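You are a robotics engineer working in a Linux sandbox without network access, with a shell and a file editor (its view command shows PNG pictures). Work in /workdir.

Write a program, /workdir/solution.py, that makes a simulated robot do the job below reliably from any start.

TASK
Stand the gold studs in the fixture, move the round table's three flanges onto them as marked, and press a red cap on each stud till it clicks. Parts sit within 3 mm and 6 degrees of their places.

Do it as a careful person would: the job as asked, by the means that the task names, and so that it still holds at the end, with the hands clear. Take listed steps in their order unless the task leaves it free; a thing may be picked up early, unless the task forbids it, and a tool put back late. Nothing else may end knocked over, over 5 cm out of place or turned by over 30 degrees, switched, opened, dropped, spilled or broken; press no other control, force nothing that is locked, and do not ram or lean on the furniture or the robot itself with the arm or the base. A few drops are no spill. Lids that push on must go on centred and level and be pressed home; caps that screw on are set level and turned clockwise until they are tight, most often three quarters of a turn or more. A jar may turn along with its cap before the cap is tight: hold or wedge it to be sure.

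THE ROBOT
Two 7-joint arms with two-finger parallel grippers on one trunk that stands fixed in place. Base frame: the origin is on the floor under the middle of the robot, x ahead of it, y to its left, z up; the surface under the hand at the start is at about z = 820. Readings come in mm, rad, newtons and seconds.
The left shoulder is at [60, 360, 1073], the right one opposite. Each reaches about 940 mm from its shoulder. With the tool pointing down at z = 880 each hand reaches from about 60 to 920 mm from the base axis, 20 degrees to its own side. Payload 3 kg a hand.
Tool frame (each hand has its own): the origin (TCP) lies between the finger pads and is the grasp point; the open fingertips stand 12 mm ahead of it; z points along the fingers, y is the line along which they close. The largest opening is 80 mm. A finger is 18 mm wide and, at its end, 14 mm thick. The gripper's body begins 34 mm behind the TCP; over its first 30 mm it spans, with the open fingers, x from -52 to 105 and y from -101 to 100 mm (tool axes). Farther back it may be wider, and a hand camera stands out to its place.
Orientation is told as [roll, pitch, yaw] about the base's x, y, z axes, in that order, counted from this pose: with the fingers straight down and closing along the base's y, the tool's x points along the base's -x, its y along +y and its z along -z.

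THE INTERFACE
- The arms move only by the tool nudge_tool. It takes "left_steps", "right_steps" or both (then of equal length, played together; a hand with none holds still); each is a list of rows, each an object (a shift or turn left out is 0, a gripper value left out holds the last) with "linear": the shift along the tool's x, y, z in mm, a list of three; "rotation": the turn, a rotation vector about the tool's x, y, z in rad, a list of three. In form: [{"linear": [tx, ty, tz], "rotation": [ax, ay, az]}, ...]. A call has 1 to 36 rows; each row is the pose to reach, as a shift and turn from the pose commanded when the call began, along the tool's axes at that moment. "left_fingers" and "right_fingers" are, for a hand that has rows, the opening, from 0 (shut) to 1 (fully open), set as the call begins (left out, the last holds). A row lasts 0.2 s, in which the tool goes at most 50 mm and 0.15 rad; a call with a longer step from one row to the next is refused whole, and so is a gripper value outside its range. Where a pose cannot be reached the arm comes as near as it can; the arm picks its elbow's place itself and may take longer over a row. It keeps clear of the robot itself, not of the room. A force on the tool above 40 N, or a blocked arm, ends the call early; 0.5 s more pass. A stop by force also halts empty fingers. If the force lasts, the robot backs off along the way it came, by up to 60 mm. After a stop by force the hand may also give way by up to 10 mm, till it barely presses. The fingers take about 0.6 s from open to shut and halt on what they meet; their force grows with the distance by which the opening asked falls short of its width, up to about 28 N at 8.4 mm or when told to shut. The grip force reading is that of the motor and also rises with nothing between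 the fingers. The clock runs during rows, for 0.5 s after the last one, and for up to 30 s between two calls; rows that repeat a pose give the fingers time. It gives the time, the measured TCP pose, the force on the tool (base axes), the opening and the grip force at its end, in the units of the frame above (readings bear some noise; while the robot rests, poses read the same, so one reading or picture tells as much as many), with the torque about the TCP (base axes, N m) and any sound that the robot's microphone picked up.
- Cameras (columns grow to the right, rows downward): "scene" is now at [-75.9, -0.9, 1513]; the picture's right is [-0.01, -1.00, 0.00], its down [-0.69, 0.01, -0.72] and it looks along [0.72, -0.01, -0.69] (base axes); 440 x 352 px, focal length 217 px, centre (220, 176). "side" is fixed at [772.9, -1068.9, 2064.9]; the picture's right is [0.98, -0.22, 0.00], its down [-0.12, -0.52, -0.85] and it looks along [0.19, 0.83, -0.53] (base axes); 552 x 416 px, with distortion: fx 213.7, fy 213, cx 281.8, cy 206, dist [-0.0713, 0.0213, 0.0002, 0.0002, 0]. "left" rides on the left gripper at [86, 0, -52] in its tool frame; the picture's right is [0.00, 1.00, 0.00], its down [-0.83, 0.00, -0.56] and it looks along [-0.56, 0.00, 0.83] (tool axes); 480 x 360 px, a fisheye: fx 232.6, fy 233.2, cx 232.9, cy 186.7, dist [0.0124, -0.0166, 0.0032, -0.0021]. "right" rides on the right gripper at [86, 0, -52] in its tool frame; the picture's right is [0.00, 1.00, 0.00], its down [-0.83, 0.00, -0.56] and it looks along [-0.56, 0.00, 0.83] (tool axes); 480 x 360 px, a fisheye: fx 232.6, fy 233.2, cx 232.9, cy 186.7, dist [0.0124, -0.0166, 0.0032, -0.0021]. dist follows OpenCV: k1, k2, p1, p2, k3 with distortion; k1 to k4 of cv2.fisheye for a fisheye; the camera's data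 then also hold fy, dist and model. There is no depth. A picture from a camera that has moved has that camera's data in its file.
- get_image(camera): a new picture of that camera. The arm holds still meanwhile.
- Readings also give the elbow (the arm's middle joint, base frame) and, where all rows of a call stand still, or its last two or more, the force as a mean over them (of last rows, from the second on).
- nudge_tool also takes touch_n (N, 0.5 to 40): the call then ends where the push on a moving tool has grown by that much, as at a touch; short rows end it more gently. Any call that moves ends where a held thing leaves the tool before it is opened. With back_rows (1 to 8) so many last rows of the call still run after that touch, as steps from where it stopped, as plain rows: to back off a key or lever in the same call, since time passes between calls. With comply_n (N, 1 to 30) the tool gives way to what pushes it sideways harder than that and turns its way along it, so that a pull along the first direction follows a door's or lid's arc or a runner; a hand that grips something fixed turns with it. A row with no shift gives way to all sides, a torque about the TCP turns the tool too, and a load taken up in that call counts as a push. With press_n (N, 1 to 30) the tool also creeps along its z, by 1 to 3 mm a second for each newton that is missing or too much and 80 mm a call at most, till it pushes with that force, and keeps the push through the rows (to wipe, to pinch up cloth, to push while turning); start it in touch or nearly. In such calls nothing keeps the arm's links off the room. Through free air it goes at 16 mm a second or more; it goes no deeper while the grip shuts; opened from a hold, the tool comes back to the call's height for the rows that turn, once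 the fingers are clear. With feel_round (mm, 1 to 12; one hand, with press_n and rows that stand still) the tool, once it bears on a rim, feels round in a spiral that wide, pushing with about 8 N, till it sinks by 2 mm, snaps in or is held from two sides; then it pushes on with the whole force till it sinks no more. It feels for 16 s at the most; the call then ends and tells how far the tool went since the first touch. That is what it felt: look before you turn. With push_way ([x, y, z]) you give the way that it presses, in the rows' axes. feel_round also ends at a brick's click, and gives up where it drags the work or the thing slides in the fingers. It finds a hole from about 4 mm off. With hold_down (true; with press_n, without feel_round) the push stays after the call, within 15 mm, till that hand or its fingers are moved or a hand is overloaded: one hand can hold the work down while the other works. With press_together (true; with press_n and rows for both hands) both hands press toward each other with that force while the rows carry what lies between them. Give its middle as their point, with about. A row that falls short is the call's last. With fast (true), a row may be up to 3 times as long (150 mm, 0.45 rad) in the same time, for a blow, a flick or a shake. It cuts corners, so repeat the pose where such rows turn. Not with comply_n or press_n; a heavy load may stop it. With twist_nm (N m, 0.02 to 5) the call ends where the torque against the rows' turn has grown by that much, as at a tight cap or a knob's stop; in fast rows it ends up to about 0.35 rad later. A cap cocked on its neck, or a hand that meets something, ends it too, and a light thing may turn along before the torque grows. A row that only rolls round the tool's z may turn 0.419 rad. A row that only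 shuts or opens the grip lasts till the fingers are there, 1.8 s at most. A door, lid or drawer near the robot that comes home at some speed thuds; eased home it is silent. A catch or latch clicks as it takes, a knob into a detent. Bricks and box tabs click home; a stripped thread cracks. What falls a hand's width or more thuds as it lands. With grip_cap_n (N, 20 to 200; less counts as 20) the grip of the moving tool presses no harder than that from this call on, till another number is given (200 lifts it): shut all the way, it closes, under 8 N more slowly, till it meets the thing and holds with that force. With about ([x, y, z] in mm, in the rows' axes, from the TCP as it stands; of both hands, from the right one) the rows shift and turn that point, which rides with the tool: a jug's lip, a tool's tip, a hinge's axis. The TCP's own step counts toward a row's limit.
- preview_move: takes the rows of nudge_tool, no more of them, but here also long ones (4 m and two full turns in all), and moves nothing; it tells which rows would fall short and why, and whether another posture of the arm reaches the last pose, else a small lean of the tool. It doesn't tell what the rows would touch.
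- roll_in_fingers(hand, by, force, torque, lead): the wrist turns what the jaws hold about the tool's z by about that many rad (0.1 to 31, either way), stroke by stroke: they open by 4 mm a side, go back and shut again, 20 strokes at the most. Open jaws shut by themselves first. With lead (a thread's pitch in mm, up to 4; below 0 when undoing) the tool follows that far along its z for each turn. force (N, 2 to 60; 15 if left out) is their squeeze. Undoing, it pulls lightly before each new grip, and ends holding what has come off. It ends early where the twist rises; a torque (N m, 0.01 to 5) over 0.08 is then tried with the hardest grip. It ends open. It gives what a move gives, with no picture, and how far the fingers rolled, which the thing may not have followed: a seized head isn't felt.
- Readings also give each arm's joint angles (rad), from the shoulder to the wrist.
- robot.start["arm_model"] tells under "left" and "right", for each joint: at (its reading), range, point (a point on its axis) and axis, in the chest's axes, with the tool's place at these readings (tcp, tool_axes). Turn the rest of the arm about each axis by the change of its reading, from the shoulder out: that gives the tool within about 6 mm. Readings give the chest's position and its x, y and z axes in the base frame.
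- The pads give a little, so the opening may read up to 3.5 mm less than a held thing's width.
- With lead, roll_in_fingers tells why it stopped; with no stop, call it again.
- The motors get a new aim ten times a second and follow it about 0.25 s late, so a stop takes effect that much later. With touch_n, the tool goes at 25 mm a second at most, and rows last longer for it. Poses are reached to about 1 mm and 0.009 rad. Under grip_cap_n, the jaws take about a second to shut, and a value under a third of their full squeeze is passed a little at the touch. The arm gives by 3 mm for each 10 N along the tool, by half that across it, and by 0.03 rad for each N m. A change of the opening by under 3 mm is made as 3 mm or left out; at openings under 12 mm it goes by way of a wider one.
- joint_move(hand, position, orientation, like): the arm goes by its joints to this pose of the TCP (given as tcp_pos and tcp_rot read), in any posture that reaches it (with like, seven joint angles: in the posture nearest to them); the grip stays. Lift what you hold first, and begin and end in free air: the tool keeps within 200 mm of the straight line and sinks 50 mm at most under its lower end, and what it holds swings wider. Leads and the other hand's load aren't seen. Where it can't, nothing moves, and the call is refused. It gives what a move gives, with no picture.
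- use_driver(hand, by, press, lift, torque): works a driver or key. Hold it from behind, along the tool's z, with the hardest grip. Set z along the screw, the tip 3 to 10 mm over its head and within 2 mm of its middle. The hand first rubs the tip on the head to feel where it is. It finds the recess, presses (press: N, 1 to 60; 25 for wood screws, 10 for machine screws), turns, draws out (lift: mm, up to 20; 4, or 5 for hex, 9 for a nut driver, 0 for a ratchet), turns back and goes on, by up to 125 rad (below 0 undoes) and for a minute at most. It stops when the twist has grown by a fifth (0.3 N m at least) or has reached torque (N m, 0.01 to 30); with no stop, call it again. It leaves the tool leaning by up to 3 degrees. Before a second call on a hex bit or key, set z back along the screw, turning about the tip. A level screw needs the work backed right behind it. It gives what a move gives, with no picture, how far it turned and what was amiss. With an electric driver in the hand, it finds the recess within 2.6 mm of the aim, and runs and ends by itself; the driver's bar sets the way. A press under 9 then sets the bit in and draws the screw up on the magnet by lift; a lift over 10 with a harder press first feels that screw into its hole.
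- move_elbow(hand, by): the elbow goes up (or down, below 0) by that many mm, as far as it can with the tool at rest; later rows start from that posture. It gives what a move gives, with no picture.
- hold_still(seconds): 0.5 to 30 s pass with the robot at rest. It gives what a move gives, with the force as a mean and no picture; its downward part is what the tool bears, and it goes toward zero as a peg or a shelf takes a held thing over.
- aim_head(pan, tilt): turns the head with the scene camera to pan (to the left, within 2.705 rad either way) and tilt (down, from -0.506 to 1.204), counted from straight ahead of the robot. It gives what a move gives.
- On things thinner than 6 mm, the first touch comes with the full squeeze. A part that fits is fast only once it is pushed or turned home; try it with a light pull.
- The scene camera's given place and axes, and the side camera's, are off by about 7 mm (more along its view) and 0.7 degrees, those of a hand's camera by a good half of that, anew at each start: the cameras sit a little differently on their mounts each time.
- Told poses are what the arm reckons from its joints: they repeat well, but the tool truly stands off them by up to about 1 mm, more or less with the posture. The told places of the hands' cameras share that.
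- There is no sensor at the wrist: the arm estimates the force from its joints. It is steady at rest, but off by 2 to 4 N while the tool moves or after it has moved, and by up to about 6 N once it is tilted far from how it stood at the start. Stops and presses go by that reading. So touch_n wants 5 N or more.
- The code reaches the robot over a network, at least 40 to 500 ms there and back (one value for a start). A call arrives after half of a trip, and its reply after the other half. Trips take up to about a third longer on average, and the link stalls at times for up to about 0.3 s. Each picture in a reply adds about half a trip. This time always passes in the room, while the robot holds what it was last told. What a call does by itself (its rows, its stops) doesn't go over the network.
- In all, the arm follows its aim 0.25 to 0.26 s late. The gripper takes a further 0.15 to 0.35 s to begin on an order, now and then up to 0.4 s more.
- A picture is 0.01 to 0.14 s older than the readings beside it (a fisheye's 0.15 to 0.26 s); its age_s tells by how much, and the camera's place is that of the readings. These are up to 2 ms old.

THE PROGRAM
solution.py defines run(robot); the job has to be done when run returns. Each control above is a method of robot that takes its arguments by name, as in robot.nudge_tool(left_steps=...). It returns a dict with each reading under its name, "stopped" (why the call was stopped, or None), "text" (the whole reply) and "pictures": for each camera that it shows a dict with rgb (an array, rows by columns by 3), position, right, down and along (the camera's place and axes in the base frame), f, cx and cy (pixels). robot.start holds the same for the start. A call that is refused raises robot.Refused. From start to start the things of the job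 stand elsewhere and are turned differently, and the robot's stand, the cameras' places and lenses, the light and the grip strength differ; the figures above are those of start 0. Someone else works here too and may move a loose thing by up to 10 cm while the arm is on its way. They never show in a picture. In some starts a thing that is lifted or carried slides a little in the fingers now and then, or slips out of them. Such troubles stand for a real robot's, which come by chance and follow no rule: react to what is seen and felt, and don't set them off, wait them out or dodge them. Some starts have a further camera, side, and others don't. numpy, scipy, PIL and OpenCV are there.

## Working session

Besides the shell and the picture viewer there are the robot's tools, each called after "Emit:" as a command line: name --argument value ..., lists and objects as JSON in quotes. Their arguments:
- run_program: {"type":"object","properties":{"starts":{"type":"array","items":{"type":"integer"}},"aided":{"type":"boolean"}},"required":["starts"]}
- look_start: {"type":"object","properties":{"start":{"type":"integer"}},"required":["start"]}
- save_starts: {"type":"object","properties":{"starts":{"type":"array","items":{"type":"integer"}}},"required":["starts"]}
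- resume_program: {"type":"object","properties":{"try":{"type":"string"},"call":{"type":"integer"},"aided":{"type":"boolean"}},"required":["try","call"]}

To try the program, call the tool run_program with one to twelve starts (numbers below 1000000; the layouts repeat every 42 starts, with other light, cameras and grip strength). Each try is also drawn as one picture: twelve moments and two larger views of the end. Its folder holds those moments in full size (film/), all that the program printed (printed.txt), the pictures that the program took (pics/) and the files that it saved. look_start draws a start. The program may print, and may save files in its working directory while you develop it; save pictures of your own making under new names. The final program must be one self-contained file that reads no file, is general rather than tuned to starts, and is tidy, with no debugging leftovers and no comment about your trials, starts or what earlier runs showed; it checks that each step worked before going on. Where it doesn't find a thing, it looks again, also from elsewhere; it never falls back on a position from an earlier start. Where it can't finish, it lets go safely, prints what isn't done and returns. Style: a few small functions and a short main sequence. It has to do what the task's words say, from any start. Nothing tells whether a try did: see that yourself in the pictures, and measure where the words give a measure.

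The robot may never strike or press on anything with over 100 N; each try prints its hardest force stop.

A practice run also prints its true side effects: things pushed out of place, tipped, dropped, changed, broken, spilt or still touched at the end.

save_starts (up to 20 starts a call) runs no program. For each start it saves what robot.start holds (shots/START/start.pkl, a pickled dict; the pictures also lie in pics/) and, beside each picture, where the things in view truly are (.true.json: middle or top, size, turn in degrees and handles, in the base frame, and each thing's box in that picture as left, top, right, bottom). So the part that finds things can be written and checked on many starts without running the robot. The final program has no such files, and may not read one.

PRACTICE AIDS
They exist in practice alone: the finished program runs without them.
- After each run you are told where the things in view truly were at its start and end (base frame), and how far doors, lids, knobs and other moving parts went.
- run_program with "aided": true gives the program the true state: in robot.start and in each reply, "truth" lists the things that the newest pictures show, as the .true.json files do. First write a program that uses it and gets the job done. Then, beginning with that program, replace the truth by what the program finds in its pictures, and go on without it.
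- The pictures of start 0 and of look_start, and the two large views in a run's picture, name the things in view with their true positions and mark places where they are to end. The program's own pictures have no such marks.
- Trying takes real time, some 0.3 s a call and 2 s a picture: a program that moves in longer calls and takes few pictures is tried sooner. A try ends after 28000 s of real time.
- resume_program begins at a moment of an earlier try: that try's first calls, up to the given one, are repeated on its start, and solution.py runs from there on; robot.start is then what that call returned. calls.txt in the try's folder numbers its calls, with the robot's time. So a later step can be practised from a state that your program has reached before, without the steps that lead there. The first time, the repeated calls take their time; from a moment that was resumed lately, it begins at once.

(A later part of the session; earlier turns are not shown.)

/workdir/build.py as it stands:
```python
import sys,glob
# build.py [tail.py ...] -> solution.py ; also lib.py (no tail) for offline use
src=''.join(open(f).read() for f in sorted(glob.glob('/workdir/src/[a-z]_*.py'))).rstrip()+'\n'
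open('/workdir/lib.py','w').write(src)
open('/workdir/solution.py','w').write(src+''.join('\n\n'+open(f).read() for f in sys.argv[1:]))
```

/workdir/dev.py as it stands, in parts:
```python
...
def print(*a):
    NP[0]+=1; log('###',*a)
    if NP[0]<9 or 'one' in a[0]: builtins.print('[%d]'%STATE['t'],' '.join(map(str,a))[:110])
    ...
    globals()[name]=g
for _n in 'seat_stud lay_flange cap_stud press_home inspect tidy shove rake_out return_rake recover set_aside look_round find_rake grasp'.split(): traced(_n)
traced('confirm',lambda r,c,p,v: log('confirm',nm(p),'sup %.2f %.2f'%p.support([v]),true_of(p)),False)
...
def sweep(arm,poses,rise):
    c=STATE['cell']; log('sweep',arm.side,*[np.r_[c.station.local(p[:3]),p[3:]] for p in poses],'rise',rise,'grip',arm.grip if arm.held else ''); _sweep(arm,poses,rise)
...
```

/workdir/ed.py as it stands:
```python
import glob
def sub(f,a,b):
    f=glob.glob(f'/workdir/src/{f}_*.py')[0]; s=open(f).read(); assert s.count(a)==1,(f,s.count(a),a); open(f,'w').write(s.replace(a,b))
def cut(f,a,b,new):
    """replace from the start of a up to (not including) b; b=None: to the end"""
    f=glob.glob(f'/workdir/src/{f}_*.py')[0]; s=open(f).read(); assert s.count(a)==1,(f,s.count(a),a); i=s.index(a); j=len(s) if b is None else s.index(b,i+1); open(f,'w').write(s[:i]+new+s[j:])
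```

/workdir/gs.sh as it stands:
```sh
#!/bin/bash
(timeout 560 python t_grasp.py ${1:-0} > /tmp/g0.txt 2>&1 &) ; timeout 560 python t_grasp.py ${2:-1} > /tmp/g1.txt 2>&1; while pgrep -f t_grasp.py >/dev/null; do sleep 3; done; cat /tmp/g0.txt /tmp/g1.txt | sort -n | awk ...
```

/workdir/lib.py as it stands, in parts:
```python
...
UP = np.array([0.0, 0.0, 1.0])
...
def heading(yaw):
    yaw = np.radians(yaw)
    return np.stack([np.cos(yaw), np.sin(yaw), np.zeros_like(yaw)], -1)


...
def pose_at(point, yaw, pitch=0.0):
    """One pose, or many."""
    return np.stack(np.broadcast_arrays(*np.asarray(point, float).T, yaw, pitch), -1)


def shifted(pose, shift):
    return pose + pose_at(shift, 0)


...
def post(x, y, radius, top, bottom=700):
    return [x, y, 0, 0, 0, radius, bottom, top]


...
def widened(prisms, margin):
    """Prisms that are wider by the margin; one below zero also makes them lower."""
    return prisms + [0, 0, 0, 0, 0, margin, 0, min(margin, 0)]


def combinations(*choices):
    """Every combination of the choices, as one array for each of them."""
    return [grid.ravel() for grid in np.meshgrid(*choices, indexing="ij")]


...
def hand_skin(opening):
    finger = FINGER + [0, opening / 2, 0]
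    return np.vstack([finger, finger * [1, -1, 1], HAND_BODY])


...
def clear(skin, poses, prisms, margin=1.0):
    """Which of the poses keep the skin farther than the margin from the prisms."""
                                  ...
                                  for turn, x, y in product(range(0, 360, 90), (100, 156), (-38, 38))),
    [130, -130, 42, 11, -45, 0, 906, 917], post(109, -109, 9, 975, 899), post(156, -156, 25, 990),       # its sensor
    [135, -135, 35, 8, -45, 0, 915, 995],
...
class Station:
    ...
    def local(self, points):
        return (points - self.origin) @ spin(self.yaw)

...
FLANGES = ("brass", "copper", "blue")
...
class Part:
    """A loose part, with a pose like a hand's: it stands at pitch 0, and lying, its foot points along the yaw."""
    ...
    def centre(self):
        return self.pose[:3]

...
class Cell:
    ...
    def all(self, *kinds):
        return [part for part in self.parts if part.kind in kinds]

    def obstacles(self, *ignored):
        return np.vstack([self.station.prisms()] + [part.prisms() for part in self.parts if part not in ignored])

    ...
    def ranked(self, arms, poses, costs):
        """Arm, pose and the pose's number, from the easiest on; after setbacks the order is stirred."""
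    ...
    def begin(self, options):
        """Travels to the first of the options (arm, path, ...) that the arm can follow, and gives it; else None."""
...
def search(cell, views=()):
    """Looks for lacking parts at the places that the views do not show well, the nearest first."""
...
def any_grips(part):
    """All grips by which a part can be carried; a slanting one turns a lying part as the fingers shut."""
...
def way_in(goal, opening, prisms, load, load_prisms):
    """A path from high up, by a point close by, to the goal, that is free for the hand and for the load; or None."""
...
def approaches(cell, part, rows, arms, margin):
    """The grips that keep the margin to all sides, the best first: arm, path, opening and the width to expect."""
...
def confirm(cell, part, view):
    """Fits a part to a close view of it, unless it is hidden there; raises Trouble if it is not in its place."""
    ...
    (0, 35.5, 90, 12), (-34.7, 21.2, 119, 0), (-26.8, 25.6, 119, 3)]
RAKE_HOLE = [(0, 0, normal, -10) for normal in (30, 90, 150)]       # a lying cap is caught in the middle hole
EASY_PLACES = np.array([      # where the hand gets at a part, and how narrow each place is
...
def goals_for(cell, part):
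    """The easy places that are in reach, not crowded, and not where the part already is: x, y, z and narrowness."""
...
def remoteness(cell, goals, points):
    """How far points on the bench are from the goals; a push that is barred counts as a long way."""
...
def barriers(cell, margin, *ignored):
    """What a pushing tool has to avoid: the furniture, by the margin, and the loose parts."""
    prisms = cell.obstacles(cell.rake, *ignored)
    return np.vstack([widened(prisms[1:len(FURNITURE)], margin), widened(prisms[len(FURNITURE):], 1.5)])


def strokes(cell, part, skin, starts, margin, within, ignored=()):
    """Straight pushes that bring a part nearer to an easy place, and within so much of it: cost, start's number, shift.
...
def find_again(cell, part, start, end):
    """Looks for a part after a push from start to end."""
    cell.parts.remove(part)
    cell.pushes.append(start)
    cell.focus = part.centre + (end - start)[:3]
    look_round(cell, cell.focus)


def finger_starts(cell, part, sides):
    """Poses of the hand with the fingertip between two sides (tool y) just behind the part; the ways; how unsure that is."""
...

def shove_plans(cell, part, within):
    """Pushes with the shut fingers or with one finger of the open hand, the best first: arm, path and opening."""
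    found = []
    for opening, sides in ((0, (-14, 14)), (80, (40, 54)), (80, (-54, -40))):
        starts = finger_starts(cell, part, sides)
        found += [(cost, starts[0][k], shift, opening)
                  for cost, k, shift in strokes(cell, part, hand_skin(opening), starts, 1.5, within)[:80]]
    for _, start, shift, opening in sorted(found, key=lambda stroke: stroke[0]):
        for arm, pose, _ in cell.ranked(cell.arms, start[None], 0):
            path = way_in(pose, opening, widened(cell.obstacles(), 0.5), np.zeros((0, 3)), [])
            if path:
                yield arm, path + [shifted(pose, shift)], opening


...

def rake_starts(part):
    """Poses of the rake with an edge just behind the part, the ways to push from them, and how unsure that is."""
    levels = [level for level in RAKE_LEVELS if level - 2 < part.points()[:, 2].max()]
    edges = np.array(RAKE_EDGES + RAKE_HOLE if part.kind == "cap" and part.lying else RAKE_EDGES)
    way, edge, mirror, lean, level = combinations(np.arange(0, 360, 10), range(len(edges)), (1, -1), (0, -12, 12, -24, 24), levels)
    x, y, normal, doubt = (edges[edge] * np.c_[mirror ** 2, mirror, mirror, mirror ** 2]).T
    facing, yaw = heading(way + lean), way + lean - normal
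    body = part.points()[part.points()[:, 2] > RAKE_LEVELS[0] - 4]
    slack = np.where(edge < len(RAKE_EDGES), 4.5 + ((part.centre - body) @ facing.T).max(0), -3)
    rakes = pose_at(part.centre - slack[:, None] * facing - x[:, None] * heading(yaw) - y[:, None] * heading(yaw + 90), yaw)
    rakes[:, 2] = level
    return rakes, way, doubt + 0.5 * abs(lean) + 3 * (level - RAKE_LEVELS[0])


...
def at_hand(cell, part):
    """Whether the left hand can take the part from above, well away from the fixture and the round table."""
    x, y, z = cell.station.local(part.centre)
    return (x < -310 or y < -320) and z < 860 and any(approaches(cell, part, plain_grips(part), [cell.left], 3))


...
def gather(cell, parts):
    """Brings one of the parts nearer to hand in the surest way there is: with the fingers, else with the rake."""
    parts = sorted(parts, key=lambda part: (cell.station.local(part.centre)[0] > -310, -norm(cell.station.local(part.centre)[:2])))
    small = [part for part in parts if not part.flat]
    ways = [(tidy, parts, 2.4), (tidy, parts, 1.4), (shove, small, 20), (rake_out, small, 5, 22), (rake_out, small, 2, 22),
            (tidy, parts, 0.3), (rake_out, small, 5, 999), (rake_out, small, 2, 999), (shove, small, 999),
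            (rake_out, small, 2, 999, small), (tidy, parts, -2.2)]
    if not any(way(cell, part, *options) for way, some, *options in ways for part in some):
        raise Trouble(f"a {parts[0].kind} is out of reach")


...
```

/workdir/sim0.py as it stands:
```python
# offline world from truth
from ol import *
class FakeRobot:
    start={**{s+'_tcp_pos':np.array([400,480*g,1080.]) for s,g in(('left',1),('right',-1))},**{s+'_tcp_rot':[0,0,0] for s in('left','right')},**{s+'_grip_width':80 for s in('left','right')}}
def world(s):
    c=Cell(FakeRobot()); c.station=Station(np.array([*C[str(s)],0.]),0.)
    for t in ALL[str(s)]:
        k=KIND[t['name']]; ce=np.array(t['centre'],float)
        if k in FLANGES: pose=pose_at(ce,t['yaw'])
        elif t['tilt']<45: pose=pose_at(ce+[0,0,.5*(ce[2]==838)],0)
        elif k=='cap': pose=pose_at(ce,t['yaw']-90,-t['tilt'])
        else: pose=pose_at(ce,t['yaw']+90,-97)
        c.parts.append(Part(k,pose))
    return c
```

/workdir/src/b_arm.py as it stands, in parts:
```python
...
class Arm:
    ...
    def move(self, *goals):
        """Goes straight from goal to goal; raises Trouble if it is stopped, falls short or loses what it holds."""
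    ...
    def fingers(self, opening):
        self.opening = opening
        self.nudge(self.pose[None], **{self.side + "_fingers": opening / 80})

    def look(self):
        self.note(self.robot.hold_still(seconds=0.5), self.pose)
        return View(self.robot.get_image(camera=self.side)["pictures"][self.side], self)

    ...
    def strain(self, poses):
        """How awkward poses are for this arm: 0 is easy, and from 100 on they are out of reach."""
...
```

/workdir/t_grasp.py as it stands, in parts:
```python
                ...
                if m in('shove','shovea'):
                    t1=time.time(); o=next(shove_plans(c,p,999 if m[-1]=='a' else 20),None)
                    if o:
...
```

```bash
cd /workdir && python - <<'E'
from ed import *
sub('d','post(109, -109, 9, 975, 899)','post(109, -109, 9, 975, 902)')
E
python build.py dev.py; cat > t_x.py <<'E'
from sim0 import *
rng=np.random.default_rng(0)
for s in (12,30,8,17,29,4,11,18,37,41,21,36,23,38):
  c=world(s); F=c.all(*FLANGES)
  for p in F:
    out=[]
    for k in range(6):
        q=Part(p.kind,p.pose+[*rng.uniform(-3,3,2),0,rng.uniform(-3,3),0]); q.pose[2]=np.clip(q.pose[2]+rng.uniform(-2,1),891.5,894); c.parts=[q]+[f for f in F if f is not p]
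        o=next(((m,o) for m in(2.4,1.4,.3,-2.2) for o in approaches(c,q,any_grips(q),c.arms,m)),None)
        out.append('NONE' if not o else '%.1f%s/p%d/o%d/s%d'%(o[0],o[1][0].side[0],o[1][1][-1][4],o[1][2],o[1][0].strain(o[1][1][-1][None])[0]))
    if any(o[:3]!='2.4' or '/o32' not in o for o in out): print(s,p.kind,*out,flush=True)
E
python t_x.py
```

```text
30 brass -2.2l/p45/o55/s60 2.4r/p53/o55/s83 2.4r/p53/o55/s84 2.4l/p45/o55/s78 2.4r/p53/o55/s75 2.4r/p53/o55/s74
8 brass 2.4l/p53/o32/s0 2.4l/p53/o32/s0 1.4l/p53/o22/s0 1.4l/p53/o22/s0 2.4l/p6/o32/s98 1.4l/p53/o32/s2
17 copper 1.4l/p-12/o22/s0 1.4l/p-12/o22/s0 2.4l/p-12/o24/s0 1.4l/p12/o22/s0 2.4l/p-12/o24/s0 2.4l/p-12/o24/s0
29 blue 2.4l/p-12/o32/s0 2.4l/p-12/o32/s0 2.4l/p-12/o32/s0 2.4l/p-12/o32/s0 2.4l/p-12/o32/s0 1.4l/p12/o32/s0
4 copper 2.4l/p45/o55/s0 2.4l/p53/o55/s2 2.4l/p-24/o32/s69 2.4l/p45/o55/s0 2.4l/p-24/o32/s66 2.4l/p45/o55/s0
11 brass 2.4l/p53/o32/s79 2.4l/p53/o32/s72 2.4l/p53/o32/s85 2.4l/p-33/o55/s95 2.4l/p53/o32/s76 2.4l/p53/o32/s78
18 brass 2.4l/p-33/o32/s82 2.4l/p53/o55/s79 2.4l/p-33/o32/s91 2.4l/p53/o55/s73 2.4l/p53/o55/s65 2.4l/p53/o55/s76
18 copper 2.4l/p-33/o55/s0 2.4l/p-24/o55/s32 2.4l/p53/o32/s0 2.4l/p53/o32/s10 2.4l/p53/o32/s3 2.4l/p53/o32/s5
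41 copper 2.4l/p45/o32/s0 2.4l/p53/o32/s0 2.4l/p53/o32/s0 2.4l/p-24/o55/s0 2.4l/p53/o32/s0 2.4l/p53/o32/s0
36 brass 2.4l/p45/o55/s46 2.4l/p-33/o32/s53 2.4l/p-33/o32/s60 2.4l/p53/o55/s38 2.4l/p45/o55/s42 2.4l/p53/o55/s41
23 brass 2.4l/p45/o32/s41 2.4l/p45/o32/s37 2.4l/p-33/o32/s72 2.4l/p45/o24/s42 2.4l/p45/o32/s40 2.4l/p45/o32/s38
```

```bash
cd /workdir && python - <<'E'
from ed import *
sub('j','''RAKE_HOLE = [''','''FINGERTIPS = ((0, (-14, 14)), (80, (40, 54)), (80, (-54, -40)))      # an opening, and the tip's two sides (tool y)
RAKE_HOLE = [''')
cut('j','def shove_plans(','def rake_starts','''def finger_plans(cell, found):
    """Arm, path and opening for each stroke (cost, start, shift, opening) that a hand can get to, the best first."""
    for _, start, shift, opening in sorted(found, key=lambda stroke: stroke[0]):
        for arm, pose, _ in cell.ranked(cell.arms, start[None], 0):
            path = way_in(pose, opening, widened(cell.obstacles(), 0.5) - [0, 0, 0, 0, 0, 0, 0, 4] * (shift[2:] < 0), np.zeros((0, 3)), [])
            if path:
                yield arm, path + [shifted(pose, shift)], opening


''')
E
python - <<'E'
from ed import *
cut('j','def finger_plans(','def rake_starts','''def finger_plans(cell, found):
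    """Arm, path and opening for each stroke (cost, start, shift, opening) that a hand can get to, the best first."""
    for _, start, shift, opening in sorted(found, key=lambda stroke: stroke[0]):
        for arm, pose, _ in cell.ranked(cell.arms, start[None], 0):
            path = way_in(pose, opening, widened(cell.obstacles(), 0.5), np.zeros((0, 3)), [])
            if path:
                yield arm, path + [shifted(pose, shift)], opening


def finger_stroke(cell, part, found, dip=0):
    """Makes the best of the strokes, lower by the dip, and looks for the part again; tells whether there was one."""
    option = cell.begin(finger_plans(cell, found))
    if option:
        (arm, (_, near, start, end), opening), planned, cell.focus = option, part.centre, part.centre
        arm.fingers(opening)
        arm.move(near)
        confirm(cell, part, look(cell, arm))
        if norm(part.centre - planned) < 3:
            sweep(arm, shifted(np.array([start, end]), -dip * UP), 3 * dip)
            find_again(cell, part, start, end)
    return bool(option)


def shoves(cell, part, within):
    """Pushes with the shut fingers or with one finger of the open hand."""
    for opening, sides in FINGERTIPS:
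        starts = finger_starts(cell, part, sides)
        for cost, k, shift in strokes(cell, part, hand_skin(opening), starts, 1.5, within)[:80]:
            yield cost, starts[0][k], shift, opening


def rolls(cell, cap):
    """Strokes of a fingertip just over a lying cap that would roll it nearer to an easy place."""
    way, yaw, behind, aside = combinations(cap.pose[3] + np.r_[-90, 90], np.arange(0, 360, 10), (5, 2, -1, -3), (0, -5, 5))
    moves, goals = (behind + 7)[:, None] * heading(way), goals_for(cell, cap)
    tips = cap.centre + 21 * UP - behind[:, None] * heading(way) + aside[:, None] * heading(way + 90)
    gains = remoteness(cell, goals, cap.centre[None]) - remoteness(cell, goals, cap.centre + moves)
    for opening, sides in FINGERTIPS:
        starts, skin = pose_at(tips - np.mean(sides) * heading(yaw + 90), yaw), hand_skin(opening) + 3.5 * UP
        free = [clear(skin, shifted(starts, share * moves), barriers(cell, 1, cap)) for share in (0, 1, 2)]
        for k in np.flatnonzero(np.all(free, 0) & (gains > 3)):
            yield abs(aside[k]) - 3 * behind[k], starts[k], 2 * moves[k], opening


def shove(cell, part, within):
    return finger_stroke(cell, part, shoves(cell, part, within))


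def roll(cell, part):
    return part.kind == "cap" and part.lying and finger_stroke(cell, part, rolls(cell, part), dip=3.5)


''')
sub('k','(rake_out, small, 2, 999, small), (tidy','(rake_out, small, 2, 999, small), (roll, small), (tidy')
s=open('t_grasp.py').read().replace("next(shove_plans(c,p,999 if m[-1]=='a' else 20),None)","next(finger_plans(c,shoves(c,p,999 if m[-1]=='a' else 20)),None)"); open('t_grasp.py','w').write(s)
s=open('dev.py').read().replace("tidy shove rake_out","tidy shove roll rake_out"); open('dev.py','w').write(s)
E
python build.py dev.py; cat > t_x.py <<'E'
from sim0 import *
for d in ([0,0,0,0,0],[-1.7,1.2,0,5,0],[1,-.3,0,-3,0],[-7,-5,0,30,0]):
  c=world(14)
  p=min(c.all('cap'),key=lambda p:norm(c.station.local(p.centre)[:2]-[-163,-176])); p.pose=p.pose+d
  c.parts=[q for q in c.parts if q.flat or q is p]; print(d)
  for k in range(5):
    g=next(((m,o) for m in(2.4,1.4,.3) for o in approaches(c,p,any_grips(p),c.arms,m)),None)
    if g: print('  grip',g[0],g[1][0].side,g[1][1][-1][3:],g[1][2]); break
    o=next(finger_plans(c,rolls(c,p)),None)
    if not o: print('  none'); break
    sh=(o[1][-1]-o[1][-2])[:3]; p.pose=shifted(p.pose,sh/2)
    print('  roll',o[0].side,np.r_[c.station.local(o[1][-2][:3]),o[1][-2][3:]],o[2],round(norm(sh)),'->',c.station.local(p.centre))
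E
python t_x.py
```

```text
[0, 0, 0, 0, 0]
  roll right [-130.83 -202.84  848.     50.      0.  ] 80 12 -> [-160.  -170.8  827. ]
  roll right [-130.83 -202.84  848.     50.      0.  ] 80 24 -> [-154.   -160.41  827.  ]
  grip 1.4 left [-120.    6.] 41.0
[-1.7, 1.2, 0, 5, 0]
  roll right [-134.07 -204.71  848.     50.      0.  ] 80 18 -> [-160.9  -166.64  827.  ]
  roll right [-127.01 -201.39  848.     50.      0.  ] 80 24 -> [-155.83 -155.77  827.  ]
  grip 2.4 left [-122.5    6. ] 41.0
[1, -0.3, 0, -3, 0]
  roll right [-129.64 -202.95  848.     50.      0.  ] 80 12 -> [-158.73 -171.27  827.  ]
  roll right [-129.64 -202.95  848.     50.      0.  ] 80 24 -> [-152.2 -161.2  827. ]
  grip 1.4 left [-123.    6.] 31.8
[-7, -5, 0, 30, 0]
  none
```

```bash
cd /workdir && cat > t_flg.py <<'E'
def advance(cell):
    if STATE['t']>700: print('Not done: time limit'); raise SystemError
    search(cell)
    caps=[p for p in cell.all('cap') if norm(cell.station.local(p.centre)[:2]-(-160,-168))<25 and norm(cell.station.origin[:2]-(815,75))<9]
    rem=caps or [p for p in cell.all(*FLANGES) if not at_hand(cell,p)]
    if not rem: print('flanges done'); raise SystemError
    gather(cell,rem); return True
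E
python build.py dev.py t_flg.py
```

```text
(no output)
```

Emit:
run_program --starts '[56,54,72,4,18,11,8,36]' --aided true

```text
start 56: the program ran to its end; ended at 328 s after 193 calls; force stops 0; side effects: none; picture: runs/030_start56/film.png
truly, at the start (base frame, mm): gold stud middle [690.0, 1.0, 838.0], turned 163.0 degrees; gold stud middle [688.0, -460.0, 838.0], turned 60.0 degrees; gold stud middle [535.0, -480.0, 838.0], turned -107.0 degrees; gold stud middle [516.0, -55.0, 827.0], turned -116.0 degrees; gold stud middle [708.0, -531.0, 838.0], turned -36.0 degrees; gold stud middle [727.0, -191.0, 827.0], turned -4.0 degrees; brass flange middle [833.0, -9.0, 893.0], turned 45.0 degrees; copper flange middle [828.0, 161.0, 893.0], turned -84.0 degrees; blue flange middle [677.0, 93.0, 894.0], turned -40.0 degrees; red thread cap middle [642.0, 21.0, 827.0], turned 111.0 degrees; red thread cap middle [634.0, -366.0, 827.0], turned -149.0 degrees; red thread cap middle [652.0, -101.0, 827.0], turned -120.0 degrees; red thread cap middle [532.0, -143.0, 827.0], turned -73.0 degrees; red thread cap middle [543.0, -95.0, 827.0], turned 106.0 degrees; round table index button middle [631.0, -209.0, 865.0], slid to -0.0 (shut 0.0, open 4.0); round table power switch middle [631.0, -148.0, 872.0], turned to 0.0 degrees (shut 0.0, open 90.0)
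truly, at the end (base frame, mm): gold stud middle [690.0, 1.0, 838.0], turned 163.0 degrees; gold stud middle [688.0, -460.0, 838.0], turned 60.0 degrees; gold stud middle [535.0, -480.0, 838.0], turned -107.0 degrees; gold stud middle [516.0, -55.0, 827.0], turned -116.0 degrees; gold stud middle [708.0, -531.0, 838.0], turned -36.0 degrees; brass flange middle [391.0, -316.0, 823.0], turned 22.0 degrees; copper flange middle [387.0, -96.0, 823.0], turned -44.0 degrees; blue flange middle [385.0, 80.0, 823.0], turned -29.0 degrees; red thread cap middle [642.0, 21.0, 827.0], turned 111.0 degrees; red thread cap middle [634.0, -366.0, 827.0], turned -149.0 degrees; red thread cap middle [385.0, -226.0, 827.0], turned 86.0 degrees; red thread cap middle [532.0, -143.0, 827.0], turned -73.0 degrees; red thread cap middle [543.0, -95.0, 827.0], turned 106.0 degrees; round table index button middle [631.0, -209.0, 865.0], slid to -0.0 (shut 0.0, open 4.0); round table power switch middle [631.0, -148.0, 872.0], turned to 0.0 degrees (shut 0.0, open 90.0); stud middle [699.0, -339.0, 841.0], turned 88.0 degrees
truly, parts that move: round table index button slides from 0 (shut) to 4 (open) mm: -0 at the start, -0 to -0 on the way, -0 at the end; round table power switch turns from 0 (shut) to 90 (open) degrees: 0 at the start, 0 to 0 on the way, 0 at the end; small round table turns from 0 (shut) to 360 (open) degrees: -0 at the start, -0 to -0 on the way, -0 at the end; scale power button slides from 0 (shut) to 4 (open) mm: -0 at the start, -0 to -0 on the way, -0 at the end; scale pan slides from 0 (shut) to 8 (open) mm: -0 at the start, -0 to -0 on the way, -0 at the end
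[327] flanges done

start 54: the program ran to its end; ended at 191 s after 126 calls; force stops 0; side effects: none; picture: runs/030_start54/film.png
truly, at the start (base frame, mm): gold stud middle [478.0, -269.0, 838.0], turned -83.0 degrees; gold stud middle [450.0, -349.0, 838.0], turned 13.0 degrees; gold stud middle [582.0, 99.0, 841.0], turned 80.0 degrees; gold stud middle [618.0, 134.0, 838.0], turned -144.0 degrees; gold stud middle [600.0, -223.0, 838.0], turned 159.0 degrees; gold stud middle [457.0, 12.0, 838.0], turned 34.0 degrees; brass flange middle [767.0, 144.0, 894.0], turned -155.0 degrees; copper flange middle [715.0, 417.0, 894.0], turned 162.0 degrees; blue flange middle [620.0, 263.0, 894.0], turned -80.0 degrees; red thread cap middle [546.0, 294.0, 827.0], turned -156.0 degrees; red thread cap middle [625.0, 20.0, 827.0], turned 80.0 degrees; red thread cap middle [577.0, 169.0, 827.0], turned 14.0 degrees; red thread cap middle [499.0, -207.0, 835.0], turned 161.0 degrees; red thread cap middle [441.0, 70.0, 827.0], turned 87.0 degrees; red thread cap middle [564.0, -318.0, 827.0], turned 150.0 degrees; stud middle [599.0, -139.0, 841.0], turned 88.0 degrees
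truly, at the end (base frame, mm): gold stud middle [478.0, -269.0, 838.0], turned -83.0 degrees; gold stud middle [450.0, -349.0, 838.0], turned 13.0 degrees; gold stud middle [582.0, 99.0, 841.0], turned 80.0 degrees; gold stud middle [618.0, 134.0, 838.0], turned -144.0 degrees; gold stud middle [600.0, -223.0, 838.0], turned 159.0 degrees; gold stud middle [457.0, 12.0, 838.0], turned 34.0 degrees; brass flange middle [284.0, -49.0, 823.0], turned -175.0 degrees; copper flange middle [284.0, -225.0, 823.0], turned 150.0 degrees; blue flange middle [376.0, 18.0, 823.0], turned -91.0 degrees; red thread cap middle [577.0, 169.0, 827.0], turned 14.0 degrees; red thread cap middle [499.0, -207.0, 835.0], turned 161.0 degrees; red thread cap middle [441.0, 70.0, 827.0], turned 87.0 degrees; red thread cap middle [564.0, -318.0, 827.0], turned 150.0 degrees; round table index button middle [531.0, -9.0, 865.0], slid to -0.0 (shut 0.0, open 4.0); round table power switch middle [531.0, 52.0, 872.0], turned to 0.0 degrees (shut 0.0, open 90.0); stud middle [611.0, -125.0, 840.0], turned -87.0 degrees
truly, parts that move: small round table turns from 0 (shut) to 360 (open) degrees: -0 at the start, -0 to -0 on the way, -0 at the end; round table power switch turns from 0 (shut) to 90 (open) degrees: 0 at the start, 0 to 0 on the way, 0 at the end; round table index button slides from 0 (shut) to 4 (open) mm: -0 at the start, -0 to -0 on the way, -0 at the end
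[191] flanges done

start 72: the program ran to its end; ended at 533 s after 334 calls; force stops 0; side effects: none; picture: runs/030_start72/film.png
truly, at the start (base frame, mm): gold stud middle [708.0, 64.0, 842.0], turned 176.0 degrees; gold stud middle [740.0, -233.0, 838.0], turned -160.0 degrees; gold stud middle [800.0, 12.0, 838.0], turned -178.0 degrees; gold stud middle [805.0, 69.0, 838.0], turned -117.0 degrees; gold stud middle [802.0, -361.0, 838.0], turned 40.0 degrees; gold stud middle [681.0, -439.0, 838.0], turned 89.0 degrees; brass flange middle [903.0, 26.0, 893.0], turned 75.0 degrees; copper flange middle [951.0, 244.0, 894.0], turned -110.0 degrees; blue flange middle [787.0, 125.0, 891.0], turned -90.0 degrees; red thread cap middle [722.0, -406.0, 827.0], turned -11.0 degrees; red thread cap middle [637.0, -172.0, 827.0], turned -94.0 degrees; red thread cap middle [693.0, -269.0, 835.0], turned -122.0 degrees; red thread cap middle [629.0, -324.0, 827.0], turned -171.0 degrees; red thread cap middle [795.0, -438.0, 827.0], turned 26.0 degrees; red thread cap middle [717.0, -479.0, 827.0], turned 130.0 degrees; round table index button middle [731.0, -159.0, 865.0], slid to -0.0 (shut 0.0, open 4.0)
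truly, at the end (base frame, mm): gold stud middle [708.0, 64.0, 842.0], turned 176.0 degrees; gold stud middle [740.0, -233.0, 838.0], turned -160.0 degrees; gold stud middle [800.0, 12.0, 838.0], turned -178.0 degrees; gold stud middle [805.0, 69.0, 838.0], turned -117.0 degrees; gold stud middle [802.0, -361.0, 838.0], turned 40.0 degrees; gold stud middle [681.0, -439.0, 838.0], turned 89.0 degrees; brass flange middle [933.0, 53.0, 893.0], turned 63.0 degrees; copper flange middle [486.0, 306.0, 823.0], turned -66.0 degrees; blue flange middle [485.0, 109.0, 823.0], turned -89.0 degrees; red thread cap middle [722.0, -406.0, 827.0], turned -11.0 degrees; red thread cap middle [637.0, -172.0, 827.0], turned -94.0 degrees; red thread cap middle [693.0, -269.0, 835.0], turned -122.0 degrees; red thread cap middle [629.0, -324.0, 827.0], turned -171.0 degrees; red thread cap middle [795.0, -438.0, 827.0], turned 26.0 degrees; red thread cap middle [717.0, -479.0, 827.0], turned 130.0 degrees
truly, parts that move: round table index button slides from 0 (shut) to 4 (open) mm: -0 at the start, -0 to -0 on the way, -0 at the end; round table power switch turns from 0 (shut) to 90 (open) degrees: 0 at the start, 0 to 0 on the way, 0 at the end; small round table turns from 0 (shut) to 360 (open) degrees: -0 at the start, -0 to -0 on the way, 0 at the end; scale pan slides from 0 (shut) to 8 (open) mm: -0 at the start, -0 to -0 on the way, -0 at the end; scale power button slides from 0 (shut) to 4 (open) mm: -0 at the start, -0 to -0 on the way, -0 at the end; scale tare button slides from 0 (shut) to 4 (open) mm: -0 at the start, -0 to -0 on the way, -0 at the end
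[122] Setback: a blue has slipped out
[202] Setback: a brass has slipped out
[245] Setback: a brass has slipped out
[289] Setback: a brass has slipped out
[342] Setback: a brass has slipped out
[404] Setback: a brass has slipped out
[459] Setback: a brass has slipped out
[487] Setback: a brass is out of reach
[532] Not done: 1 brass flange not in place, 1 copper flange not in place, 1 blue flange not in place, 6 stud not in

start 4: the program ran to its end; ended at 395 s after 249 calls; force stops 0; side effects: none; picture: runs/030_start4/film.png
truly, at the start (base frame, mm): gold stud middle [721.0, 301.0, 838.0], turned -166.0 degrees; gold stud middle [683.0, -209.0, 838.0], turned -162.0 degrees; gold stud middle [754.0, -157.0, 838.0], turned -26.0 degrees; gold stud middle [587.0, 91.0, 838.0], turned 113.0 degrees; gold stud middle [587.0, -226.0, 838.0], turned 147.0 degrees; gold stud middle [684.0, -54.0, 838.0], turned -125.0 degrees; brass flange middle [936.0, 196.0, 893.0], turned -128.0 degrees; copper flange middle [931.0, 412.0, 894.0], turned 138.0 degrees; blue flange middle [778.0, 258.0, 893.0], turned -114.0 degrees; red thread cap middle [706.0, -164.0, 827.0], turned -55.0 degrees; red thread cap middle [699.0, 195.0, 827.0], turned -174.0 degrees; red thread cap middle [743.0, -294.0, 827.0], turned -15.0 degrees; red thread cap middle [736.0, -227.0, 827.0], turned -76.0 degrees; red thread cap middle [691.0, -283.0, 827.0], turned -57.0 degrees; stud middle [749.0, -89.0, 841.0], turned 88.0 degrees; small round table middle [865.0, 325.0, 882.0], turned to -0.0 degrees (shut 0.0, open 360.0)
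truly, at the end (base frame, mm): gold stud middle [721.0, 301.0, 838.0], turned -166.0 degrees; gold stud middle [683.0, -209.0, 838.0], turned -162.0 degrees; gold stud middle [754.0, -157.0, 838.0], turned -26.0 degrees; gold stud middle [587.0, 91.0, 838.0], turned 113.0 degrees; gold stud middle [587.0, -226.0, 838.0], turned 147.0 degrees; gold stud middle [684.0, -54.0, 838.0], turned -125.0 degrees; brass flange middle [434.0, 1.0, 823.0], turned -125.0 degrees; copper flange middle [991.0, 413.0, 891.0], turned 154.0 degrees; blue flange middle [434.0, -176.0, 823.0], turned -121.0 degrees; red thread cap middle [706.0, -164.0, 827.0], turned -55.0 degrees; red thread cap middle [743.0, -294.0, 827.0], turned -15.0 degrees; red thread cap middle [691.0, -283.0, 827.0], turned -57.0 degrees; bare studded flange middle [685.0, -615.0, 837.0], turned -98.0 degrees; zinc-plated flange middle [709.0, 685.0, 839.0], turned 179.0 degrees; blackened flange middle [709.0, 685.0, 833.0], turned 89.0 degrees; green tray middle [709.0, 685.0, 840.0], turned -91.0 degrees
truly, parts that move: small round table turns from 0 (shut) to 360 (open) degrees: -0 at the start, -0 to -0 on the way, -0 at the end; round table power switch turns from 0 (shut) to 90 (open) degrees: 0 at the start, 0 to 0 on the way, 0 at the end; round table index button slides from 0 (shut) to 4 (open) mm: -0 at the start, -0 to -0 on the way, -0 at the end
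[192] Setback: a copper has slipped out
[233] Setback: a copper has slipped out
[278] Setback: a copper has slipped out
[319] Setback: a copper has slipped out
[337] Setback: a copper is out of reach
[351] Setback: a copper is out of reach
[363] Setback: a copper is out of reach
[374] Setback: a copper is out of reach
[394] Not done: 1 brass flange not in place, 1 copper flange not in place, 1 blue flange not in place, 6 stud not in

start 18: the program ran to its end; ended at 237 s after 156 calls; force stops 0; side effects: none; picture: runs/030_start18/film.png
truly, at the start (base frame, mm): gold stud middle [772.0, -89.0, 838.0], turned -34.0 degrees; gold stud middle [580.0, 33.0, 838.0], turned -72.0 degrees; gold stud middle [727.0, 138.0, 838.0], turned 28.0 degrees; gold stud middle [674.0, -378.0, 838.0], turned -82.0 degrees; gold stud middle [737.0, -357.0, 838.0], turned 104.0 degrees; brass flange middle [930.0, 115.0, 893.0], turned 130.0 degrees; copper flange middle [910.0, 333.0, 894.0], turned 86.0 degrees; blue flange middle [737.0, 225.0, 891.0], turned -90.0 degrees; red thread cap middle [634.0, -347.0, 827.0], turned 69.0 degrees; red thread cap middle [587.0, -328.0, 827.0], turned -78.0 degrees; red thread cap middle [695.0, -197.0, 827.0], turned -20.0 degrees; red thread cap middle [697.0, -340.0, 827.0], turned -105.0 degrees; red thread cap middle [621.0, -76.0, 827.0], turned -37.0 degrees; red thread cap middle [646.0, -216.0, 835.0], turned 88.0 degrees; round table power switch middle [681.0, 2.0, 872.0], turned to 0.0 degrees (shut 0.0, open 90.0); round table index button middle [681.0, -59.0, 865.0], slid to -0.0 (shut 0.0, open 4.0)
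truly, at the end (base frame, mm): gold stud middle [772.0, -89.0, 838.0], turned -34.0 degrees; gold stud middle [580.0, 33.0, 838.0], turned -72.0 degrees; gold stud middle [727.0, 138.0, 838.0], turned 28.0 degrees; gold stud middle [674.0, -378.0, 838.0], turned -82.0 degrees; gold stud middle [737.0, -357.0, 838.0], turned 104.0 degrees; brass flange middle [438.0, -120.0, 823.0], turned -173.0 degrees; copper flange middle [439.0, -274.0, 823.0], turned 52.0 degrees; blue flange middle [435.0, 76.0, 823.0], turned -91.0 degrees; red thread cap middle [634.0, -347.0, 827.0], turned 69.0 degrees; red thread cap middle [587.0, -328.0, 827.0], turned -78.0 degrees; red thread cap middle [695.0, -197.0, 827.0], turned -20.0 degrees; red thread cap middle [697.0, -340.0, 827.0], turned -105.0 degrees; red thread cap middle [621.0, -76.0, 827.0], turned -37.0 degrees; red thread cap middle [646.0, -216.0, 835.0], turned 88.0 degrees; round table index button middle [681.0, -59.0, 865.0], slid to -0.0 (shut 0.0, open 4.0); steel cup middle [760.0, -180.0, 845.0], turned -90.0 degrees
truly, parts that move: round table power switch turns from 0 (shut) to 90 (open) degrees: 0 at the start, 0 to 0 on the way, 0 at the end; round table index button slides from 0 (shut) to 4 (open) mm: -0 at the start, -0 to -0 on the way, -0 at the end; small round table turns from 0 (shut) to 360 (open) degrees: 0 at the start, 0 to 0 on the way, 0 at the end; scale pan slides from 0 (shut) to 8 (open) mm: -0 at the start, -0 to -0 on the way, -0 at the end
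[124] Setback: a brass has slipped out
[237] flanges done

start 11: the program ran to its end; ended at 447 s after 263 calls; force stops 0; side effects: none; picture: runs/030_start11/film.png
truly, at the start (base frame, mm): gold stud middle [679.0, -408.0, 838.0], turned 134.0 degrees; gold stud middle [594.0, -64.0, 838.0], turned -112.0 degrees; gold stud middle [749.0, -310.0, 838.0], turned 102.0 degrees; gold stud middle [603.0, -403.0, 838.0], turned 64.0 degrees; gold stud middle [770.0, -141.0, 838.0], turned 78.0 degrees; gold stud middle [704.0, -320.0, 838.0], turned 28.0 degrees; brass flange middle [916.0, 45.0, 894.0], turned -129.0 degrees; copper flange middle [865.0, 303.0, 891.0], turned -180.0 degrees; blue flange middle [737.0, 175.0, 891.0], turned -90.0 degrees; red thread cap middle [606.0, -361.0, 827.0], turned -15.0 degrees; red thread cap middle [657.0, 84.0, 831.0], turned 4.0 degrees; red thread cap middle [732.0, -366.0, 827.0], turned -30.0 degrees; red thread cap middle [659.0, -243.0, 835.0], turned -20.0 degrees; red thread cap middle [600.0, -105.0, 827.0], turned 126.0 degrees; red thread cap middle [710.0, 56.0, 827.0], turned -73.0 degrees; round table power switch middle [681.0, -48.0, 872.0], turned to 0.0 degrees (shut 0.0, open 90.0)
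truly, at the end (base frame, mm): gold stud middle [679.0, -408.0, 838.0], turned 134.0 degrees; gold stud middle [594.0, -64.0, 838.0], turned -112.0 degrees; gold stud middle [749.0, -310.0, 838.0], turned 102.0 degrees; gold stud middle [603.0, -403.0, 838.0], turned 64.0 degrees; gold stud middle [770.0, -141.0, 838.0], turned 78.0 degrees; gold stud middle [704.0, -320.0, 838.0], turned 28.0 degrees; brass flange middle [437.0, -236.0, 823.0], turned -121.0 degrees; copper flange middle [433.0, -61.0, 823.0], turned 157.0 degrees; blue flange middle [436.0, 137.0, 823.0], turned -89.0 degrees; red thread cap middle [606.0, -361.0, 827.0], turned -15.0 degrees; red thread cap middle [657.0, 84.0, 831.0], turned 4.0 degrees; red thread cap middle [732.0, -366.0, 827.0], turned -30.0 degrees; red thread cap middle [659.0, -243.0, 835.0], turned -20.0 degrees; red thread cap middle [600.0, -105.0, 827.0], turned 126.0 degrees; red thread cap middle [710.0, 56.0, 827.0], turned -73.0 degrees; round table index button middle [681.0, -109.0, 865.0], slid to -0.0 (shut 0.0, open 4.0)
truly, parts that move: round table power switch turns from 0 (shut) to 90 (open) degrees: 0 at the start, 0 to 0 on the way, 0 at the end; small round table turns from 0 (shut) to 360 (open) degrees: 0 at the start, 0 to 0 on the way, -0 at the end; round table index button slides from 0 (shut) to 4 (open) mm: -0 at the start, -0 to -0 on the way, -0 at the end; scale pan slides from 0 (shut) to 8 (open) mm: -0 at the start, -0 to -0 on the way, -0 at the end
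[225] Setback: a brass was not made out
[322] Setback: a brass was not made out
[393] Setback: a brass was not made out
[446] flanges done

start 8: the program ran to its end; ended at 205 s after 155 calls; force stops 0; side effects: none; picture: runs/030_start8/film.png
truly, at the start (base frame, mm): gold stud middle [619.0, -465.0, 838.0], turned 21.0 degrees; gold stud middle [490.0, -393.0, 838.0], turned -43.0 degrees; gold stud middle [664.0, 32.0, 838.0], turned 101.0 degrees; gold stud middle [676.0, -63.0, 838.0], turned 63.0 degrees; gold stud middle [635.0, -364.0, 838.0], turned 165.0 degrees; gold stud middle [586.0, -419.0, 838.0], turned 135.0 degrees; brass flange middle [806.0, 25.0, 891.0], turned -145.0 degrees; copper flange middle [765.0, 253.0, 891.0], turned -180.0 degrees; blue flange middle [635.0, 152.0, 894.0], turned -90.0 degrees; red thread cap middle [573.0, -471.0, 827.0], turned -155.0 degrees; red thread cap middle [487.0, -98.0, 827.0], turned -172.0 degrees; red thread cap middle [582.0, 33.0, 827.0], turned 40.0 degrees; red thread cap middle [517.0, -173.0, 827.0], turned -19.0 degrees; red thread cap middle [587.0, -299.0, 827.0], turned -120.0 degrees; red thread cap middle [590.0, -266.0, 827.0], turned -77.0 degrees; small round table middle [765.0, 125.0, 882.0], turned to -0.0 degrees (shut 0.0, open 360.0)
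truly, at the end (base frame, mm): gold stud middle [619.0, -465.0, 838.0], turned 21.0 degrees; gold stud middle [490.0, -393.0, 838.0], turned -43.0 degrees; gold stud middle [664.0, 32.0, 838.0], turned 101.0 degrees; gold stud middle [676.0, -63.0, 838.0], turned 63.0 degrees; gold stud middle [635.0, -364.0, 838.0], turned 165.0 degrees; gold stud middle [586.0, -419.0, 838.0], turned 135.0 degrees; brass flange middle [337.0, -154.0, 823.0], turned -179.0 degrees; copper flange middle [335.0, -331.0, 823.0], turned 119.0 degrees; blue flange middle [347.0, 21.0, 823.0], turned -90.0 degrees; red thread cap middle [573.0, -471.0, 827.0], turned -155.0 degrees; red thread cap middle [487.0, -98.0, 827.0], turned -172.0 degrees; red thread cap middle [582.0, 33.0, 827.0], turned 40.0 degrees; red thread cap middle [517.0, -173.0, 827.0], turned -19.0 degrees; red thread cap middle [587.0, -299.0, 827.0], turned -120.0 degrees; red thread cap middle [590.0, -266.0, 827.0], turned -77.0 degrees; round table power switch middle [581.0, -98.0, 872.0], turned to 0.0 degrees (shut 0.0, open 90.0)
truly, parts that move: small round table turns from 0 (shut) to 360 (open) degrees: -0 at the start, -0 to -0 on the way, 0 at the end; round table power switch turns from 0 (shut) to 90 (open) degrees: 0 at the start, 0 to 0 on the way, 0 at the end; round table index button slides from 0 (shut) to 4 (open) mm: -0 at the start, -0 to -0 on the way, -0 at the end
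[112] Setback: a blue has slipped out
[167] Setback: a brass has slipped out
[205] flanges done

start 36: the program ran to its end; ended at 391 s after 228 calls; force stops 0; side effects: none; picture: runs/030_start36/film.png
truly, at the start (base frame, mm): gold stud middle [550.0, -144.0, 838.0], turned -154.0 degrees; gold stud middle [632.0, -313.0, 838.0], turned -70.0 degrees; gold stud middle [726.0, -142.0, 827.0], turned -136.0 degrees; gold stud middle [702.0, -360.0, 838.0], turned -68.0 degrees; gold stud middle [548.0, -408.0, 838.0], turned -82.0 degrees; gold stud middle [618.0, -434.0, 838.0], turned 42.0 degrees; brass flange middle [877.0, 12.0, 893.0], turned -60.0 degrees; copper flange middle [837.0, 238.0, 894.0], turned -37.0 degrees; blue flange middle [717.0, 61.0, 893.0], turned 70.0 degrees; red thread cap middle [675.0, 73.0, 827.0], turned -162.0 degrees; red thread cap middle [643.0, -11.0, 827.0], turned -128.0 degrees; red thread cap middle [601.0, -355.0, 834.0], turned -177.0 degrees; red thread cap middle [527.0, -201.0, 827.0], turned 136.0 degrees; red thread cap middle [724.0, -204.0, 827.0], turned 83.0 degrees; red thread cap middle [611.0, -205.0, 833.0], turned 74.0 degrees; round table index button middle [631.0, -159.0, 865.0], slid to -0.0 (shut 0.0, open 4.0)
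truly, at the end (base frame, mm): gold stud middle [550.0, -144.0, 838.0], turned -154.0 degrees; gold stud middle [632.0, -313.0, 838.0], turned -70.0 degrees; gold stud middle [702.0, -360.0, 838.0], turned -68.0 degrees; gold stud middle [548.0, -408.0, 838.0], turned -82.0 degrees; gold stud middle [618.0, -434.0, 838.0], turned 42.0 degrees; brass flange middle [382.0, -287.0, 823.0], turned -23.0 degrees; copper flange middle [385.0, -25.0, 823.0], turned -1.0 degrees; blue flange middle [431.0, 130.0, 823.0], turned 149.0 degrees; red thread cap middle [675.0, 73.0, 827.0], turned -162.0 degrees; red thread cap middle [643.0, -11.0, 827.0], turned -128.0 degrees; red thread cap middle [601.0, -355.0, 834.0], turned -177.0 degrees; red thread cap middle [527.0, -201.0, 827.0], turned 136.0 degrees; red thread cap middle [611.0, -205.0, 833.0], turned 74.0 degrees; round table power switch middle [631.0, -98.0, 872.0], turned to 0.0 degrees (shut 0.0, open 90.0); round table index button middle [631.0, -159.0, 865.0], slid to -0.0 (shut 0.0, open 4.0); small round table middle [815.0, 125.0, 882.0], turned to 0.0 degrees (shut 0.0, open 360.0)
truly, parts that move: round table index button slides from 0 (shut) to 4 (open) mm: -0 at the start, -0 to -0 on the way, -0 at the end; small round table turns from 0 (shut) to 360 (open) degrees: 0 at the start, 0 to 0 on the way, 0 at the end; round table power switch turns from 0 (shut) to 90 (open) degrees: 0 at the start, 0 to 0 on the way, 0 at the end; scale pan slides from 0 (shut) to 8 (open) mm: -0 at the start, -0 to -0 on the way, -0 at the end
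[144] Setback: a brass has slipped out
[194] Setback: a brass has slipped out
[242] Setback: a brass has slipped out
[316] Setback: a blue is not where it was
[390] flanges done
```

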